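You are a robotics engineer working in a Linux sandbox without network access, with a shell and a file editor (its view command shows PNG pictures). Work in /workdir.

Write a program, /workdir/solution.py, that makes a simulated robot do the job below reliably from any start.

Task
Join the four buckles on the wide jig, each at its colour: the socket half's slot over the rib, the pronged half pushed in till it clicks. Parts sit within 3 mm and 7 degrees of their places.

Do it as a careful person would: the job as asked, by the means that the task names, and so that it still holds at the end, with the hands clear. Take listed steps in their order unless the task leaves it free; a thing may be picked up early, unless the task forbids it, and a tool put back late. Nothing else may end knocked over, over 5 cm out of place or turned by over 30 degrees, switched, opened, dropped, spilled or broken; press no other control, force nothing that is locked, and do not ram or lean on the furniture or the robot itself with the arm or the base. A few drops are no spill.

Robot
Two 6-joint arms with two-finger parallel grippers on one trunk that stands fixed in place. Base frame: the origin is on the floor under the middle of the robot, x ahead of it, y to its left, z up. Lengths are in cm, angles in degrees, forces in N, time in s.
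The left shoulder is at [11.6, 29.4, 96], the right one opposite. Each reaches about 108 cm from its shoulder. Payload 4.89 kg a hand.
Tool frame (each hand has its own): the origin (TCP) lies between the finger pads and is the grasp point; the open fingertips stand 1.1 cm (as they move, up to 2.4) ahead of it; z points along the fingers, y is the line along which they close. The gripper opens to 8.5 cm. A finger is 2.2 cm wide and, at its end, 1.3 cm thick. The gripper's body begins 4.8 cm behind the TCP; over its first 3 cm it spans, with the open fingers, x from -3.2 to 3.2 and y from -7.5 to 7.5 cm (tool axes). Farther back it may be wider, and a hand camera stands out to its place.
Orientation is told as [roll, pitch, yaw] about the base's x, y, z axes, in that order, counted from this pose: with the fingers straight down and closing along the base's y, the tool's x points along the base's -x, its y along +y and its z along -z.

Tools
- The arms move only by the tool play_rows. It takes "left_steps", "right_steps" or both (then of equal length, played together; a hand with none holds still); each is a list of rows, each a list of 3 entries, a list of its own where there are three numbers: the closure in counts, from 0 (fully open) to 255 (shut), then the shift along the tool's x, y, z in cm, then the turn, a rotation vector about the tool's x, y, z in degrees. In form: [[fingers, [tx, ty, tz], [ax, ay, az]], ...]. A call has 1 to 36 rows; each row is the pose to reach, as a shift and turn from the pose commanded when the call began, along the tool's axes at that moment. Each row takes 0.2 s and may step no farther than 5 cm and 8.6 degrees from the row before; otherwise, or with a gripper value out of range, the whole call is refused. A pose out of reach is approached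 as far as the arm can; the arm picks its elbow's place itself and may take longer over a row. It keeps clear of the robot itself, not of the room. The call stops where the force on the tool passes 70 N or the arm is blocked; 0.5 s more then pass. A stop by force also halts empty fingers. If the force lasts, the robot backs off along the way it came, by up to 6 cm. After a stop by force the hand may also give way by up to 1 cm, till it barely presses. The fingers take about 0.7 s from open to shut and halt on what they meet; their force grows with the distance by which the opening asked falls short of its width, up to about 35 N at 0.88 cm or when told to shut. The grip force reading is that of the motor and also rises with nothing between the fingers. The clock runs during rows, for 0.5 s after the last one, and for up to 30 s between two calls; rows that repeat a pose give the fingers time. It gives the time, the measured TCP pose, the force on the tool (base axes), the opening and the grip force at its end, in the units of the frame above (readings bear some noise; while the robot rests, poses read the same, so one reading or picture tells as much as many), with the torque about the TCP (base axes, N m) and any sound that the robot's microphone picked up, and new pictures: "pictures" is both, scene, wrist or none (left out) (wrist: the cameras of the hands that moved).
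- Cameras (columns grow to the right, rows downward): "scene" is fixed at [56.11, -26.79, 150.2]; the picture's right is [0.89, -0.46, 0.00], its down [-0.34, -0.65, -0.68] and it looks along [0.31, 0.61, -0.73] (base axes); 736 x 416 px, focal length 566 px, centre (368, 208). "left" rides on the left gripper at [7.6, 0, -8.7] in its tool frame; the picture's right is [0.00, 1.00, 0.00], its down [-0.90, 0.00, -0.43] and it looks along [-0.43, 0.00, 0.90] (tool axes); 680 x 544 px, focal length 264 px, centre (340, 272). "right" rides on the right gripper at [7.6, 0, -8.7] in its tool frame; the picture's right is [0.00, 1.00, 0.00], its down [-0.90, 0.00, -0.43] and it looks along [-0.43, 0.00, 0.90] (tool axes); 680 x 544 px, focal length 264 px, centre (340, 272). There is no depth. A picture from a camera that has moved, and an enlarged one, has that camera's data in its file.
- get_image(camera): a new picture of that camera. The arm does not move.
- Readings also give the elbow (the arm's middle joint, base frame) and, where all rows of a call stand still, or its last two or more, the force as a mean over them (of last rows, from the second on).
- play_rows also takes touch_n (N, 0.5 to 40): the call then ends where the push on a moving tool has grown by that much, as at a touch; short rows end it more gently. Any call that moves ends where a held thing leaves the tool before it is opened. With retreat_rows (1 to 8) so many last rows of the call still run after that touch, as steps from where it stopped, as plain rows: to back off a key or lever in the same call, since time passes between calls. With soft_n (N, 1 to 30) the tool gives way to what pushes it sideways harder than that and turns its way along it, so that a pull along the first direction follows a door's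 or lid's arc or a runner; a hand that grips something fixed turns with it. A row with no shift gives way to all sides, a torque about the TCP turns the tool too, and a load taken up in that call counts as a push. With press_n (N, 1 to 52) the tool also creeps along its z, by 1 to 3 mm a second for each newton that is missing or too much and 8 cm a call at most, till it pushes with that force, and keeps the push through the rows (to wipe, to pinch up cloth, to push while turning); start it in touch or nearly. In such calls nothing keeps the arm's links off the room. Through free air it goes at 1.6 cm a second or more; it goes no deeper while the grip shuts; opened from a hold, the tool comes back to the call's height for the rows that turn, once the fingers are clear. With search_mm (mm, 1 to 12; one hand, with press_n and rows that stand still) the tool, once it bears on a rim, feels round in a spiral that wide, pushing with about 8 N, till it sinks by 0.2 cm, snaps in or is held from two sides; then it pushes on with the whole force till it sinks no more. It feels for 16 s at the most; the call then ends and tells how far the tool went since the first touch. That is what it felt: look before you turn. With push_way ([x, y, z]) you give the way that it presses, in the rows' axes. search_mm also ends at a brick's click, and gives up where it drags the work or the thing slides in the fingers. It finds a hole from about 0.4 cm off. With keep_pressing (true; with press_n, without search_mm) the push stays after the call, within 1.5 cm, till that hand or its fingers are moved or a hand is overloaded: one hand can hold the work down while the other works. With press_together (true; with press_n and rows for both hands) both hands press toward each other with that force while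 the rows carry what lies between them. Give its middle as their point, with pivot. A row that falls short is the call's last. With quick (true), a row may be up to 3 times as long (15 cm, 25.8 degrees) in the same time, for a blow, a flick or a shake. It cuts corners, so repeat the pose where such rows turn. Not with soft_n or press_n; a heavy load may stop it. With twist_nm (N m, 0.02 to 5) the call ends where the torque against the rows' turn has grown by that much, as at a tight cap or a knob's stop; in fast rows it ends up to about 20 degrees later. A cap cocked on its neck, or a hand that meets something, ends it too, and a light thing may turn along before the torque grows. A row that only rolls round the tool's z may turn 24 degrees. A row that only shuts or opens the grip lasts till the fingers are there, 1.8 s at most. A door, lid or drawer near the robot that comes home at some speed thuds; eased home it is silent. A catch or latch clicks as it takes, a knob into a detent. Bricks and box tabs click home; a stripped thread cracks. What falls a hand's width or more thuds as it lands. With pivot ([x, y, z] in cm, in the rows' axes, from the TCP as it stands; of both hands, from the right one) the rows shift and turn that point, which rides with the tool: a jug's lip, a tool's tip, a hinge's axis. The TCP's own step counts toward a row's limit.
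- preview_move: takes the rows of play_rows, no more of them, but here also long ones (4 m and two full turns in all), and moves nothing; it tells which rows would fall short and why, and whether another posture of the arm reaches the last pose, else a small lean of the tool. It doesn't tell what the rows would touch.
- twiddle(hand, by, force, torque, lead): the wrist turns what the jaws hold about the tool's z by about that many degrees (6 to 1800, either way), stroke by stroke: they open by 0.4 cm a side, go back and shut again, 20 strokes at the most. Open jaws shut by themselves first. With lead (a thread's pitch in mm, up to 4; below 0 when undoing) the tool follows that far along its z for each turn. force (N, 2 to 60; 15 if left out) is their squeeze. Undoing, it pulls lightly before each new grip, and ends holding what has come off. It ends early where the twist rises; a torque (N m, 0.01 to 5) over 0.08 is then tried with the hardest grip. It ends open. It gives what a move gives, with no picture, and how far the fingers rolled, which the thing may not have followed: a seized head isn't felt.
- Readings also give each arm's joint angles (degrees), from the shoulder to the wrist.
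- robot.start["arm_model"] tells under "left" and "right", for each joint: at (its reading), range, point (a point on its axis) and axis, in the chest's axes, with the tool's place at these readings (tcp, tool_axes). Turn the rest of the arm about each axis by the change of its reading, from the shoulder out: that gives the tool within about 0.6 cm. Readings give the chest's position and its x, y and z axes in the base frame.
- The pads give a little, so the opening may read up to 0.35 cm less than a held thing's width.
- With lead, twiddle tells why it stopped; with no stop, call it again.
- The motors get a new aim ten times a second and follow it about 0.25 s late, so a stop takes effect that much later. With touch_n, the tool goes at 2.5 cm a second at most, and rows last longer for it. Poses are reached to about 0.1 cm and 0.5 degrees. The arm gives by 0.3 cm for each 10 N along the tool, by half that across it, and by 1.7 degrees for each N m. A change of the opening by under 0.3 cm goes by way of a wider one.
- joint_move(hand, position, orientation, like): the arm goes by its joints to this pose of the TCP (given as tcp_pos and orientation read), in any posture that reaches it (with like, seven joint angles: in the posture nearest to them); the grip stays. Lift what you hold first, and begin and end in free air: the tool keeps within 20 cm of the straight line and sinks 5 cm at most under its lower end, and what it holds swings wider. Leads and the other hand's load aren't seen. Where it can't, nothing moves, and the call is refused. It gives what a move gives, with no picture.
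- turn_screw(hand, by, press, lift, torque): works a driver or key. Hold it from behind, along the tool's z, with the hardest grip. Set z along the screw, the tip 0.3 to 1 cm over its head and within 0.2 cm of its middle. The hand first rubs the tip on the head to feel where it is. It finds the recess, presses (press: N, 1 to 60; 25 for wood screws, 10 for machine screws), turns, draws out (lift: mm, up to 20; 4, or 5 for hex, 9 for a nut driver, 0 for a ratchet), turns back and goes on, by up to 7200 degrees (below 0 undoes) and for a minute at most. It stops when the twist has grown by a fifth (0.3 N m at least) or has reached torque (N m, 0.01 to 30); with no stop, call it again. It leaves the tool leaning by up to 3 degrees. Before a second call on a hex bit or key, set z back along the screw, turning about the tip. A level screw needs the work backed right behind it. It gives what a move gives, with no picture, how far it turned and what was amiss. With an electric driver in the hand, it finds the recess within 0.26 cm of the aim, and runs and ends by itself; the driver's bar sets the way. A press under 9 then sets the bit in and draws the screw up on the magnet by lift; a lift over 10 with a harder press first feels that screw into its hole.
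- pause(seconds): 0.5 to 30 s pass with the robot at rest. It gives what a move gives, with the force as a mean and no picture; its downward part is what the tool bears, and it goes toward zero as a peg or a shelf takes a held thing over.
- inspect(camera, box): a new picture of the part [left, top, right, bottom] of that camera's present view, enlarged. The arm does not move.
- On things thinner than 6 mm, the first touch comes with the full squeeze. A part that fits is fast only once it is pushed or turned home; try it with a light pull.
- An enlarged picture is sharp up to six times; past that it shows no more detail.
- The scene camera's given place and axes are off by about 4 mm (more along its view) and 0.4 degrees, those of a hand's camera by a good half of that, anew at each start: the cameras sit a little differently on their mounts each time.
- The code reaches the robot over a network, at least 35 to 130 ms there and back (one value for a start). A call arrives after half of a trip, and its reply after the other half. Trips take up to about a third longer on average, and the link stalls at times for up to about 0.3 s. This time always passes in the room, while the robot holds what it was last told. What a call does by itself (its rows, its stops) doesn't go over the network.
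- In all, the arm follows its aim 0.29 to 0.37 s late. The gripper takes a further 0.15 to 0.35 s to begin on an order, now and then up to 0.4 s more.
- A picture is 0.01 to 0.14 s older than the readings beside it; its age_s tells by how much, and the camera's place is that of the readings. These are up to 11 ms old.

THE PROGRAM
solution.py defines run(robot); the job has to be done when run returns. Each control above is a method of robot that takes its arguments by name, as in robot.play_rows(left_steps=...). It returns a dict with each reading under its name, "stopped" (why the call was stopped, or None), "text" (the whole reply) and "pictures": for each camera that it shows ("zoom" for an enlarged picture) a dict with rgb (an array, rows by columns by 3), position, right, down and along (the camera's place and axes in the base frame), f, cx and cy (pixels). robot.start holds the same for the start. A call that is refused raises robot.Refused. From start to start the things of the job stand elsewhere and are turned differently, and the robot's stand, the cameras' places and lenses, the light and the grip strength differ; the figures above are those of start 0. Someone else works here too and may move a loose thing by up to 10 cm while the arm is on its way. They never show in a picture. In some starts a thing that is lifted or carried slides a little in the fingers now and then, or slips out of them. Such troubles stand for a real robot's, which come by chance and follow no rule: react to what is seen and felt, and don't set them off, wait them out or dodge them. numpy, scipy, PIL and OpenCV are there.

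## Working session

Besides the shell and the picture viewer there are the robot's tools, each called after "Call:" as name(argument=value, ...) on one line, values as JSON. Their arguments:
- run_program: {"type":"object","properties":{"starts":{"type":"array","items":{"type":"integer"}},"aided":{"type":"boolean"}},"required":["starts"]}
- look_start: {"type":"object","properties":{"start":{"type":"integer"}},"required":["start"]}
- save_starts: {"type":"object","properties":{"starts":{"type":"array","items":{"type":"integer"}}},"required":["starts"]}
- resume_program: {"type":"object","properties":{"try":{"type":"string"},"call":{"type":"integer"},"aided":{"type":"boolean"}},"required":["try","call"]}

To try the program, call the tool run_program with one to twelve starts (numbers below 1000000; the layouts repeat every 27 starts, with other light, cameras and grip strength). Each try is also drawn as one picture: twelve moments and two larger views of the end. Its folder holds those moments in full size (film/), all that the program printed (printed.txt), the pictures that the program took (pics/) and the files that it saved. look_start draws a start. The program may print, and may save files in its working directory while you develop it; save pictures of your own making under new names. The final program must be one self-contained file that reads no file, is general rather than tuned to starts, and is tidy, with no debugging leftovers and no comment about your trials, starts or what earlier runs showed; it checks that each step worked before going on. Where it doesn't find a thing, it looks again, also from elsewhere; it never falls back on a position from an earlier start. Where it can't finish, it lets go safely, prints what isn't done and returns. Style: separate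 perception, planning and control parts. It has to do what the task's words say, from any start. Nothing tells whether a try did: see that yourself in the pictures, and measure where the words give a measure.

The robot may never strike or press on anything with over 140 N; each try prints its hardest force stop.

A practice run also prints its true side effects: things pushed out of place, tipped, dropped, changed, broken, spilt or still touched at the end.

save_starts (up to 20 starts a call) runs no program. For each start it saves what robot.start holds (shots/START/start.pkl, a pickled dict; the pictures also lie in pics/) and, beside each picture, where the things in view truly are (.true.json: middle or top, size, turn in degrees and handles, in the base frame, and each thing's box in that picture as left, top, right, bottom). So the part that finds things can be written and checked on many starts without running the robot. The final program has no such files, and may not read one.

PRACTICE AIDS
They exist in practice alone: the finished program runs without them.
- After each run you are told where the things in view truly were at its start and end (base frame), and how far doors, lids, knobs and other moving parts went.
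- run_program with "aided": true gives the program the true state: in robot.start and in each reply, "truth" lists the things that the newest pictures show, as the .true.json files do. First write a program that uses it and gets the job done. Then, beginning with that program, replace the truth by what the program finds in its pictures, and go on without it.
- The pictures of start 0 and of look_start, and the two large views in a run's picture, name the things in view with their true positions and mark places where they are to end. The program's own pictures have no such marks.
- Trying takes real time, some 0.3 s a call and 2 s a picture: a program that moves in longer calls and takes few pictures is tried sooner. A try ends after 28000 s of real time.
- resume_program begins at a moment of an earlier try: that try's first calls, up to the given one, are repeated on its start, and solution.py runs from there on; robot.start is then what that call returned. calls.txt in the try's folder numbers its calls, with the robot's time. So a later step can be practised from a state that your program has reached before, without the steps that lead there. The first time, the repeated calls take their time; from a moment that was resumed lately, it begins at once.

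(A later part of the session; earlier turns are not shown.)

Call:
run_program(starts=[50020,60001,60002,60003,60004,60005,60006,60007,60008,60009,60010,60011])

```text
start 50020: the program ran to its end; ended at 348 s after 187 calls; force stops 0; side effects: none; picture: runs/024_start50020/film.png
truly, at the start (base frame, cm): buckle socket half middle [74.8, -33.8, 74.6], turned -131.0 degrees; buckle socket half middle [101.2, -23.7, 74.6], turned -129.0 degrees; buckle socket half middle [73.5, -51.6, 74.6], turned -113.0 degrees; buckle socket half middle [83.7, -27.0, 74.6], turned -121.0 degrees; buckle prong half middle [79.0, -17.0, 74.6], turned -131.0 degrees; buckle prong half middle [65.4, -34.6, 74.6], turned -156.0 degrees; buckle prong half middle [87.6, -10.4, 74.6], turned -125.0 degrees; buckle prong half middle [69.9, -23.5, 74.6], turned -129.0 degrees; large lock shell middle [55.6, -60.9, 76.4], turned -135.0 degrees; large lock plunger middle [49.3, -54.5, 76.1], turned -135.0 degrees; large lock shell middle [50.3, -66.2, 76.4], turned -135.0 degrees; large lock plunger middle [44.0, -59.8, 76.1], turned -135.0 degrees; lock parts board middle [47.1, -62.9, 75.6], turned -135.0 degrees; large lock shell middle [45.0, -71.5, 76.4], turned -135.0 degrees; large lock plunger middle [38.7, -65.1, 76.1], turned -135.0 degrees; leaflet middle [69.8, -85.6, 87.3], turned -135.0 degrees
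truly, at the end (base frame, cm): buckle socket half middle [100.8, -32.5, 75.6], turned -135.0 degrees; buckle socket half middle [96.0, -37.2, 75.6], turned -135.0 degrees; buckle socket half middle [90.7, -42.2, 75.6], turned -135.0 degrees; buckle socket half middle [85.1, -47.5, 75.6], turned -135.0 degrees; buckle prong half middle [99.2, -30.9, 75.6], turned -135.0 degrees; buckle prong half middle [94.3, -35.6, 75.6], turned -135.0 degrees; buckle prong half middle [89.1, -40.6, 75.6], turned -135.0 degrees; buckle prong half middle [83.5, -45.9, 75.6], turned -135.0 degrees; leaflet middle [109.2, -47.3, 87.3], turned -129.0 degrees
All four buckles are joined.

start 60001: the program ran to its end; ended at 300 s after 168 calls; force stops 0; side effects: none; picture: runs/024_start60001/film.png
truly, at the start (base frame, cm): buckle socket half middle [81.6, -33.3, 74.6], turned -142.0 degrees; buckle socket half middle [102.3, -17.0, 74.6], turned -108.0 degrees; buckle socket half middle [71.2, -43.1, 74.6], turned -171.0 degrees; buckle socket half middle [83.5, -25.1, 74.6], turned -131.0 degrees; buckle prong half middle [82.5, -14.6, 74.6], turned -146.0 degrees; buckle prong half middle [60.9, -41.3, 74.6], turned -131.0 degrees; buckle prong half middle [88.0, -10.1, 74.6], turned -115.0 degrees; buckle prong half middle [71.6, -22.2, 74.6], turned -144.0 degrees; large lock plunger middle [49.3, -54.5, 76.1], turned -135.0 degrees; large lock shell middle [55.6, -60.9, 76.4], turned -135.0 degrees; large lock plunger middle [44.0, -59.8, 76.1], turned -135.0 degrees; large lock spring middle [47.1, -62.9, 75.7], turned -135.0 degrees; large lock shell middle [50.3, -66.2, 76.4], turned -135.0 degrees; lock parts board middle [47.1, -62.9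, 75.6], turned -135.0 degrees; large lock plunger middle [38.7, -65.1, 76.1], turned -135.0 degrees; large lock spring middle [41.8, -68.2, 75.7], turned -135.0 degrees
truly, at the end (base frame, cm): buckle socket half middle [100.8, -32.5, 75.6], turned -135.0 degrees; buckle socket half middle [95.9, -37.2, 75.6], turned -135.0 degrees; buckle socket half middle [90.7, -42.1, 75.6], turned -135.0 degrees; buckle socket half middle [85.1, -47.6, 75.6], turned -135.0 degrees; buckle prong half middle [99.2, -30.9, 75.6], turned -135.0 degrees; buckle prong half middle [94.3, -35.6, 75.6], turned -135.0 degrees; buckle prong half middle [89.1, -40.5, 75.6], turned -135.0 degrees; buckle prong half middle [83.4, -45.9, 75.6], turned -135.0 degrees; leaflet middle [107.8, -50.1, 87.3], turned -128.0 degrees
All four buckles are joined.

start 60002: the program ran to its end; ended at 309 s after 187 calls; force stops 0; side effects: none; picture: runs/024_start60002/film.png
truly, at the start (base frame, cm): buckle socket half middle [77.4, 18.9, 74.6], turned -49.0 degrees; buckle socket half middle [83.8, 48.6, 74.6], turned -78.0 degrees; buckle socket half middle [88.2, 5.6, 74.6], turned -94.0 degrees; buckle socket half middle [79.8, 32.2, 74.6], turned -82.0 degrees; buckle prong half middle [67.2, 30.3, 74.6], turned -84.0 degrees; buckle prong half middle [67.5, 13.3, 74.6], turned -117.0 degrees; buckle prong half middle [66.7, 39.4, 74.6], turned -53.0 degrees; buckle prong half middle [68.6, 22.1, 74.6], turned -79.0 degrees; large lock plunger middle [73.4, -13.7, 76.1], turned -90.0 degrees; large lock spring middle [77.8, -13.7, 75.7], turned -90.0 degrees; large lock plunger middle [73.4, -21.2, 76.1], turned -90.0 degrees; large lock shell middle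 [82.4, -13.7, 76.4], turned -90.0 degrees; lock parts board middle [77.8, -21.2, 75.6], turned -90.0 degrees; large lock plunger middle [73.4, -28.7, 76.1], turned -90.0 degrees
truly, at the end (base frame, cm): buckle socket half middle [94.3, 38.4, 75.6], turned -90.0 degrees; buckle socket half middle [94.1, 31.4, 75.6], turned -89.0 degrees; buckle socket half middle [94.0, 24.3, 75.6], turned -90.0 degrees; buckle socket half middle [93.8, 16.5, 75.6], turned -90.0 degrees; buckle prong half middle [92.0, 38.4, 75.6], turned -90.0 degrees; buckle prong half middle [91.8, 31.4, 75.6], turned -89.0 degrees; buckle prong half middle [91.7, 24.3, 75.6], turned -90.0 degrees; buckle prong half middle [91.5, 16.5, 75.6], turned -90.0 degrees; large lock plunger middle [73.4, -13.7, 76.1], turned -90.0 degrees; large lock plunger middle [73.4, -21.2, 76.1], turned -90.0 degrees; leaflet middle [113.8, 29.1, 87.3], turned -86.0 degrees; large lock plunger middle [73.4, -28.7, 76.1], turned -90.0 degrees
All four buckles are joined.

start 60003: the program ran to its end; ended at 381 s after 203 calls; force stops 0; side effects: none; picture: runs/024_start60003/film.png
truly, at the start (base frame, cm): buckle socket half middle [79.8, -26.7, 74.6], turned -146.0 degrees; buckle socket half middle [100.5, -11.2, 74.6], turned -118.0 degrees; buckle socket half middle [75.0, -42.6, 74.6], turned -130.0 degrees; buckle socket half middle [85.6, -21.7, 74.6], turned -139.0 degrees; buckle prong half middle [92.3, -16.6, 74.6], turned -139.0 degrees; buckle prong half middle [63.4, -30.6, 74.6], turned -132.0 degrees; buckle prong half middle [89.6, -7.4, 74.6], turned -134.0 degrees; buckle prong half middle [73.0, -22.2, 74.6], turned -142.0 degrees; large lock plunger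 middle [52.8, -51.0, 76.1], turned -135.0 degrees; large lock plunger middle [47.5, -56.3, 76.1], turned -135.0 degrees; large lock shell middle [59.2, -57.3, 76.4], turned -135.0 degrees; large lock shell middle [53.9, -62.7, 76.4], turned -135.0 degrees; lock parts board middle [50.6, -59.4, 75.6], turned -135.0 degrees; large lock plunger middle [42.2, -61.6, 76.1], turned -135.0 degrees; large lock spring middle [45.3, -64.7, 75.7], turned -135.0 degrees; large lock shell middle [48.6, -68.0, 76.4], turned -135.0 degrees
truly, at the end (base frame, cm): buckle socket half middle [104.4, -28.9, 75.6], turned -135.0 degrees; buckle socket half middle [99.5, -33.7, 75.6], turned -135.0 degrees; buckle socket half middle [94.3, -38.6, 75.6], turned -135.0 degrees; buckle socket half middle [88.6, -44.1, 75.6], turned -135.0 degrees; buckle prong half middle [102.8, -27.3, 75.6], turned -135.0 degrees; buckle prong half middle [97.9, -32.0, 75.6], turned -135.0 degrees; buckle prong half middle [92.6, -37.0, 75.6], turned -135.0 degrees; buckle prong half middle [86.9, -42.4, 75.6], turned -135.0 degrees; leaflet middle [115.5, -44.9, 87.3], turned -137.0 degrees
blue pronged half: it is no longer where it was seen
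All four buckles are joined.

start 60004: the program ran to its end; ended at 310 s after 163 calls; force stops 0; side effects: none; picture: runs/024_start60004/film.png
truly, at the start (base frame, cm): buckle socket half middle [85.5, -28.9, 74.6], turned -107.0 degrees; buckle socket half middle [95.9, -10.5, 74.6], turned -134.0 degrees; buckle socket half middle [73.7, -34.4, 74.6], turned -157.0 degrees; buckle socket half middle [89.5, -20.8, 74.6], turned -111.0 degrees; buckle prong half middle [84.1, -13.7, 74.6], turned -129.0 degrees; buckle prong half middle [63.5, -36.0, 74.6], turned -137.0 degrees; buckle prong half middle [87.7, -7.1, 74.6], turned -146.0 degrees; buckle prong half middle [74.3, -21.4, 74.6], turned -152.0 degrees; large lock shell middle [59.2, -57.3, 76.4], turned -135.0 degrees; large lock plunger middle [52.8, -51.0, 76.1], turned -135.0 degrees; large lock shell middle [53.9, -62.7, 76.4], turned -135.0 degrees; large lock plunger middle [47.5, -56.3, 76.1], turned -135.0 degrees; lock parts board middle [50.6, -59.4, 75.6], turned -135.0 degrees; large lock shell middle [48.6, -68.0, 76.4], turned -135.0 degrees; large lock spring middle [45.3, -64.7, 75.7], turned -135.0 degrees; large lock plunger middle [42.2, -61.6, 76.1], turned -135.0 degrees
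truly, at the end (base frame, cm): buckle socket half middle [104.3, -29.0, 75.6], turned -135.0 degrees; buckle socket half middle [99.4, -33.7, 75.6], turned -135.0 degrees; buckle socket half middle [94.3, -38.6, 75.6], turned -135.0 degrees; buckle socket half middle [88.6, -44.1, 75.6], turned -135.0 degrees; buckle prong half middle [102.7, -27.4, 75.6], turned -135.0 degrees; buckle prong half middle [97.8, -32.1, 75.6], turned -135.0 degrees; buckle prong half middle [92.6, -37.0, 75.6], turned -135.0 degrees; buckle prong half middle [86.9, -42.4, 75.6], turned -135.0 degrees; leaflet middle [109.2, -51.6, 87.3], turned -126.0 degrees
All four buckles are joined.

start 60005: the program ran to its end; ended at 307 s after 166 calls; force stops 0; side effects: none; picture: runs/024_start60005/film.png
truly, at the start (base frame, cm): buckle socket half middle [77.3, -36.0, 74.6], turned -143.0 degrees; buckle socket half middle [100.3, -16.7, 74.6], turned -139.0 degrees; buckle socket half middle [73.9, -48.8, 74.6], turned -168.0 degrees; buckle socket half middle [86.7, -24.2, 74.6], turned -130.0 degrees; buckle prong half middle [76.4, -19.7, 74.6], turned -163.0 degrees; buckle prong half middle [65.0, -41.7, 74.6], turned -168.0 degrees; buckle prong half middle [88.3, -8.8, 74.6], turned -166.0 degrees; buckle prong half middle [71.6, -26.0, 74.6], turned -145.0 degrees; large lock plunger middle [49.3, -54.5, 76.1], turned -135.0 degrees; large lock plunger middle [44.0, -59.8, 76.1], turned -135.0 degrees; large lock shell middle [55.6, -60.9, 76.4], turned -135.0 degrees; large lock shell middle [50.3, -66.2, 76.4], turned -135.0 degrees; lock parts board middle [47.1, -62.9, 75.6], turned -135.0 degrees; large lock plunger middle [38.7, -65.1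, 76.1], turned -135.0 degrees; large lock shell middle [45.0, -71.5, 76.4], turned -135.0 degrees
truly, at the end (base frame, cm): buckle socket half middle [100.8, -32.5, 75.6], turned -135.0 degrees; buckle socket half middle [95.9, -37.3, 75.6], turned -135.0 degrees; buckle socket half middle [90.7, -42.1, 75.6], turned -135.0 degrees; buckle socket half middle [85.0, -47.6, 75.6], turned -135.0 degrees; buckle prong half middle [99.2, -30.9, 75.6], turned -135.0 degrees; buckle prong half middle [94.3, -35.6, 75.6], turned -135.0 degrees; buckle prong half middle [89.1, -40.5, 75.6], turned -135.0 degrees; buckle prong half middle [83.4, -46.0, 75.6], turned -135.0 degrees; leaflet middle [106.0, -56.2, 87.3], turned -134.0 degrees
All four buckles are joined.

start 60006: the program ran to its end; ended at 345 s after 198 calls; force stops 0; side effects: none; picture: runs/024_start60006/film.png
truly, at the start (base frame, cm): buckle socket half middle [77.2, -33.0, 74.6], turned -142.0 degrees; buckle socket half middle [91.8, -21.1, 74.6], turned -134.0 degrees; buckle socket half middle [71.7, -38.3, 74.6], turned -103.0 degrees; buckle socket half middle [85.9, -25.5, 74.6], turned -138.0 degrees; buckle prong half middle [87.8, -14.4, 74.6], turned -108.0 degrees; buckle prong half middle [62.5, -41.5, 74.6], turned -148.0 degrees; buckle prong half middle [96.8, -12.5, 74.6], turned -119.0 degrees; buckle prong half middle [72.9, -23.4, 74.6], turned -146.0 degrees; large lock plunger middle [49.3, -54.5, 76.1], turned -135.0 degrees; large lock spring middle [52.4, -57.6, 75.7], turned -135.0 degrees; large lock shell middle [55.6, -60.9, 76.4], turned -135.0 degrees; large lock plunger middle [44.0, -59.8, 76.1], turned -135.0 degrees; large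 lock spring middle [47.1, -62.9, 75.7], turned -135.0 degrees; lock parts board middle [47.1, -62.9, 75.6], turned -135.0 degrees; large lock shell middle [50.3, -66.2, 76.4], turned -135.0 degrees; large lock plunger middle [38.7, -65.1, 76.1], turned -135.0 degrees
truly, at the end (base frame, cm): buckle socket half middle [100.8, -32.5, 75.6], turned -135.0 degrees; buckle socket half middle [95.9, -37.2, 75.6], turned -135.0 degrees; buckle socket half middle [90.7, -42.1, 75.6], turned -135.0 degrees; buckle socket half middle [85.1, -47.5, 75.6], turned -135.0 degrees; buckle prong half middle [99.2, -30.9, 75.6], turned -135.0 degrees; buckle prong half middle [94.3, -35.6, 75.6], turned -135.0 degrees; buckle prong half middle [89.1, -40.5, 75.6], turned -135.0 degrees; buckle prong half middle [83.5, -45.9, 75.6], turned -135.0 degrees; leaflet middle [105.3, -51.2, 87.3], turned -135.0 degrees
black socket half: it is not between the fingers
All four buckles are joined.

start 60007: the program ran to its end; ended at 297 s after 173 calls; force stops 0; side effects: none; picture: runs/024_start60007/film.png
truly, at the start (base frame, cm): buckle socket half middle [80.1, 23.2, 74.6], turned -68.0 degrees; buckle socket half middle [86.2, 45.3, 74.6], turned -84.0 degrees; buckle socket half middle [76.9, 8.6, 74.6], turned -66.0 degrees; buckle socket half middle [80.8, 30.5, 74.6], turned -96.0 degrees; buckle prong half middle [80.3, 39.1, 74.6], turned -102.0 degrees; buckle prong half middle [67.9, 9.5, 74.6], turned -105.0 degrees; buckle prong half middle [68.5, 40.2, 74.6], turned -109.0 degrees; buckle prong half middle [70.5, 21.1, 74.6], turned -95.0 degrees; large lock plunger middle [73.4, -13.7, 76.1], turned -90.0 degrees; large lock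 plunger middle [73.4, -21.2, 76.1], turned -90.0 degrees; large lock shell middle [82.4, -13.7, 76.4], turned -90.0 degrees; lock parts board middle [77.8, -21.2, 75.6], turned -90.0 degrees; large lock shell middle [82.4, -21.2, 76.4], turned -90.0 degrees; large lock plunger middle [73.4, -28.7, 76.1], turned -90.0 degrees; large lock shell middle [82.4, -28.7, 76.4], turned -90.0 degrees
truly, at the end (base frame, cm): buckle socket half middle [94.3, 38.2, 75.6], turned -90.0 degrees; buckle socket half middle [94.2, 31.5, 75.6], turned -90.0 degrees; buckle socket half middle [94.0, 24.2, 75.6], turned -90.0 degrees; buckle socket half middle [93.8, 16.4, 75.6], turned -90.0 degrees; buckle prong half middle [92.0, 38.2, 75.6], turned -90.0 degrees; buckle prong half middle [91.9, 31.5, 75.6], turned -90.0 degrees; buckle prong half middle [91.7, 24.2, 75.6], turned -90.0 degrees; buckle prong half middle [91.5, 16.5, 75.6], turned -90.0 degrees; large lock plunger middle [73.4, -21.2, 76.1], turned -90.0 degrees; large lock plunger middle [73.4, -13.7, 76.1], turned -90.0 degrees; leaflet middle [109.9, 31.8, 87.3], turned -81.0 degrees; large lock plunger middle [73.4, -28.7, 76.1], turned -90.0 degrees; lock parts board middle [77.8, -21.2, 75.6], turned -90.0 degrees
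All four buckles are joined.

start 60008: the program ran to its end; ended at 364 s after 188 calls; force stops 0; side effects: none; picture: runs/024_start60008/film.png
truly, at the start (base frame, cm): buckle socket half middle [71.3, -39.8, 74.6], turned -111.0 degrees; buckle socket half middle [82.9, -27.0, 74.6], turned -122.0 degrees; buckle socket half middle [65.4, -49.1, 74.6], turned -133.0 degrees; buckle socket half middle [78.2, -34.9, 74.6], turned -134.0 degrees; buckle prong half middle [70.8, -26.9, 74.6], turned -107.0 degrees; buckle prong half middle [56.7, -40.6, 74.6], turned -124.0 degrees; buckle prong half middle [90.9, -21.6, 74.6], turned -121.0 degrees; buckle prong half middle [65.4, -32.1, 74.6], turned -142.0 degrees; large lock plunger middle [42.2, -61.6, 76.1], turned -135.0 degrees; large lock spring middle [45.3, -64.7, 75.7], turned -135.0 degrees; large lock shell middle [48.6, -68.0, 76.4], turned -135.0 degrees; large lock plunger middle [36.9, -66.9, 76.1], turned -135.0 degrees; large lock spring middle [40.0, -70.0, 75.7], turned -135.0 degrees; lock parts board middle [40.0, -70.0, 75.6], turned -135.0 degrees; large lock shell middle [43.3, -73.3, 76.4], turned -135.0 degrees; large lock plunger middle [31.6, -72.2, 76.1], turned -135.0 degrees
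truly, at the end (base frame, cm): buckle socket half middle [93.8, -39.5, 75.6], turned -135.0 degrees; buckle socket half middle [88.9, -44.3, 75.6], turned -135.0 degrees; buckle socket half middle [83.6, -49.2, 75.6], turned -135.0 degrees; buckle socket half middle [77.9, -54.7, 75.6], turned -135.0 degrees; buckle prong half middle [92.2, -37.9, 75.6], turned -135.0 degrees; buckle prong half middle [87.2, -42.7, 75.6], turned -135.0 degrees; buckle prong half middle [82.0, -47.6, 75.6], turned -135.0 degrees; buckle prong half middle [76.3, -53.1, 75.6], turned -135.0 degrees
black socket half: it is not between the fingers
All four buckles are joined.

start 60009: the program ran to its end; ended at 406 s after 222 calls; force stops 0; side effects: none; picture: runs/024_start60009/film.png
truly, at the start (base frame, cm): buckle socket half middle [66.7, -45.2, 74.6], turned -143.0 degrees; buckle socket half middle [83.7, -23.2, 74.6], turned -119.0 degrees; buckle socket half middle [60.5, -50.1, 74.6], turned -97.0 degrees; buckle socket half middle [78.0, -36.4, 74.6], turned -133.0 degrees; buckle prong half middle [74.2, -23.2, 74.6], turned -112.0 degrees; buckle prong half middle [55.0, -37.7, 74.6], turned -140.0 degrees; buckle prong half middle [93.0, -20.0, 74.6], turned -124.0 degrees; buckle prong half middle [64.7, -31.7, 74.6], turned -158.0 degrees; large lock plunger middle [42.2, -61.6, 76.1], turned -135.0 degrees; large lock shell middle [48.6, -68.0, 76.4], turned -135.0 degrees; large lock plunger middle [36.9, -66.9, 76.1], turned -135.0 degrees; large lock shell middle [43.3, -73.3, 76.4], turned -135.0 degrees; lock parts board middle [40.0, -70.0, 75.6], turned -135.0 degrees; large lock plunger middle [31.6, -72.2, 76.1], turned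 -135.0 degrees; large lock spring middle [34.7, -75.3, 75.7], turned -135.0 degrees; large lock shell middle [38.0, -78.6, 76.4], turned -135.0 degrees
truly, at the end (base frame, cm): buckle socket half middle [93.8, -39.6, 75.6], turned -135.0 degrees; buckle socket half middle [88.9, -44.3, 75.6], turned -135.0 degrees; buckle socket half middle [83.6, -49.3, 75.6], turned -135.0 degrees; buckle socket half middle [77.9, -54.7, 75.6], turned -135.0 degrees; buckle prong half middle [92.1, -37.9, 75.6], turned -135.0 degrees; buckle prong half middle [87.3, -42.6, 75.6], turned -135.0 degrees; buckle prong half middle [81.9, -47.7, 75.6], turned -135.0 degrees; buckle prong half middle [76.3, -53.1, 75.6], turned -135.0 degrees; leaflet middle [98.6, -59.7, 87.3], turned -135.0 degrees
blue socket half: the arm was stopped: stopped in row 7 (right hand): the held thing left the tool; the commanded pose is now the measured one
All four buckles are joined.

start 60010: the program ran to its end; ended at 351 s after 182 calls; force stops 0; side effects: none; picture: runs/024_start60010/film.png
truly, at the start (base frame, cm): buckle socket half middle [74.8, -33.8, 74.6], turned -131.0 degrees; buckle socket half middle [101.2, -23.7, 74.6], turned -129.0 degrees; buckle socket half middle [73.5, -51.6, 74.6], turned -113.0 degrees; buckle socket half middle [83.7, -27.0, 74.6], turned -121.0 degrees; buckle prong half middle [79.0, -17.0, 74.6], turned -131.0 degrees; buckle prong half middle [65.4, -34.6, 74.6], turned -156.0 degrees; buckle prong half middle [87.6, -10.4, 74.6], turned -125.0 degrees; buckle prong half middle [69.9, -23.5, 74.6], turned -129.0 degrees; large lock shell middle [55.6, -60.9, 76.4], turned -135.0 degrees; large lock plunger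 middle [49.3, -54.5, 76.1], turned -135.0 degrees; large lock shell middle [50.3, -66.2, 76.4], turned -135.0 degrees; large lock plunger middle [44.0, -59.8, 76.1], turned -135.0 degrees; lock parts board middle [47.1, -62.9, 75.6], turned -135.0 degrees; large lock shell middle [45.0, -71.5, 76.4], turned -135.0 degrees; large lock spring middle [41.8, -68.2, 75.7], turned -135.0 degrees; large lock plunger middle [38.7, -65.1, 76.1], turned -135.0 degrees
truly, at the end (base frame, cm): buckle socket half middle [100.8, -32.5, 75.6], turned -135.0 degrees; buckle socket half middle [96.0, -37.2, 75.6], turned -135.0 degrees; buckle socket half middle [90.6, -42.2, 75.6], turned -135.0 degrees; buckle socket half middle [85.1, -47.5, 75.6], turned -135.0 degrees; buckle prong half middle [99.2, -30.9, 75.6], turned -135.0 degrees; buckle prong half middle [94.3, -35.6, 75.6], turned -135.0 degrees; buckle prong half middle [89.0, -40.6, 75.6], turned -135.0 degrees; buckle prong half middle [83.5, -45.9, 75.6], turned -135.0 degrees; leaflet middle [109.2, -47.3, 87.3], turned -129.0 degrees
All four buckles are joined.

start 60011: the program ran to its end; ended at 321 s after 174 calls; force stops 0; side effects: none; picture: runs/024_start60011/film.png
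truly, at the start (base frame, cm): buckle socket half middle [77.6, -30.9, 74.6], turned -123.0 degrees; buckle socket half middle [105.9, -21.7, 74.6], turned -109.0 degrees; buckle socket half middle [74.8, -39.4, 74.6], turned -159.0 degrees; buckle socket half middle [85.5, -28.8, 74.6], turned -144.0 degrees; buckle prong half middle [81.8, -12.8, 74.6], turned -107.0 degrees; buckle prong half middle [61.3, -41.8, 74.6], turned -112.0 degrees; buckle prong half middle [93.2, -9.8, 74.6], turned -118.0 degrees; buckle prong half middle [72.8, -22.7, 74.6], turned -124.0 degrees; large lock plunger middle [49.3, -54.5, 76.1], turned -135.0 degrees; large lock spring middle [52.4, -57.6, 75.7], turned -135.0 degrees; large lock plunger middle [44.0, -59.8, 76.1], turned -135.0 degrees; large lock shell middle [55.6, -60.9, 76.4], turned -135.0 degrees; large lock spring middle [47.1, -62.9, 75.7], turned -135.0 degrees; lock parts board middle [47.1, -62.9, 75.6], turned -135.0 degrees; large lock shell middle [50.3, -66.2, 76.4], turned -135.0 degrees; large lock plunger middle [38.7, -65.1, 76.1], turned -135.0 degrees
truly, at the end (base frame, cm): buckle socket half middle [100.8, -32.5, 75.6], turned -135.0 degrees; buckle socket half middle [95.9, -37.2, 75.6], turned -135.0 degrees; buckle socket half middle [90.6, -42.2, 75.6], turned -135.0 degrees; buckle socket half middle [85.1, -47.6, 75.6], turned -135.0 degrees; buckle prong half middle [99.2, -30.9, 75.6], turned -135.0 degrees; buckle prong half middle [94.3, -35.6, 75.6], turned -135.0 degrees; buckle prong half middle [89.0, -40.6, 75.6], turned -135.0 degrees; buckle prong half middle [83.4, -45.9, 75.6], turned -135.0 degrees; leaflet middle [108.0, -46.9, 87.3], turned -127.0 degrees
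All four buckles are joined.
```

```bash
cd /workdir; cat dev/ends.py; python3 dev/ends.py 024; ls dev/ends_024.png
```

```text
import glob,cv2,numpy as np,sys
cells=[]
for run in sorted(glob.glob(f'/workdir/runs/{sys.argv[1]}_*')):
    Z=sorted(glob.glob(run+'/pics/*_zoom.png'),key=lambda p:int(p.split('/')[-1].split('_')[0]))[-4:]
    row=np.hstack([cv2.resize(cv2.imread(z),(225,180),interpolation=cv2.INTER_AREA) for z in Z])
    row=(255*(row/255)**0.75).astype(np.uint8); cv2.putText(row,run.split('start')[1],(3,16),0,0.55,(0,255,255),2); cells.append(row)
cv2.imwrite('/workdir/dev/ends_'+sys.argv[1]+'.png',np.vstack([np.hstack(cells[i:i+2]) for i in range(0,len(cells),2)]))
dev/ends_024.png
```

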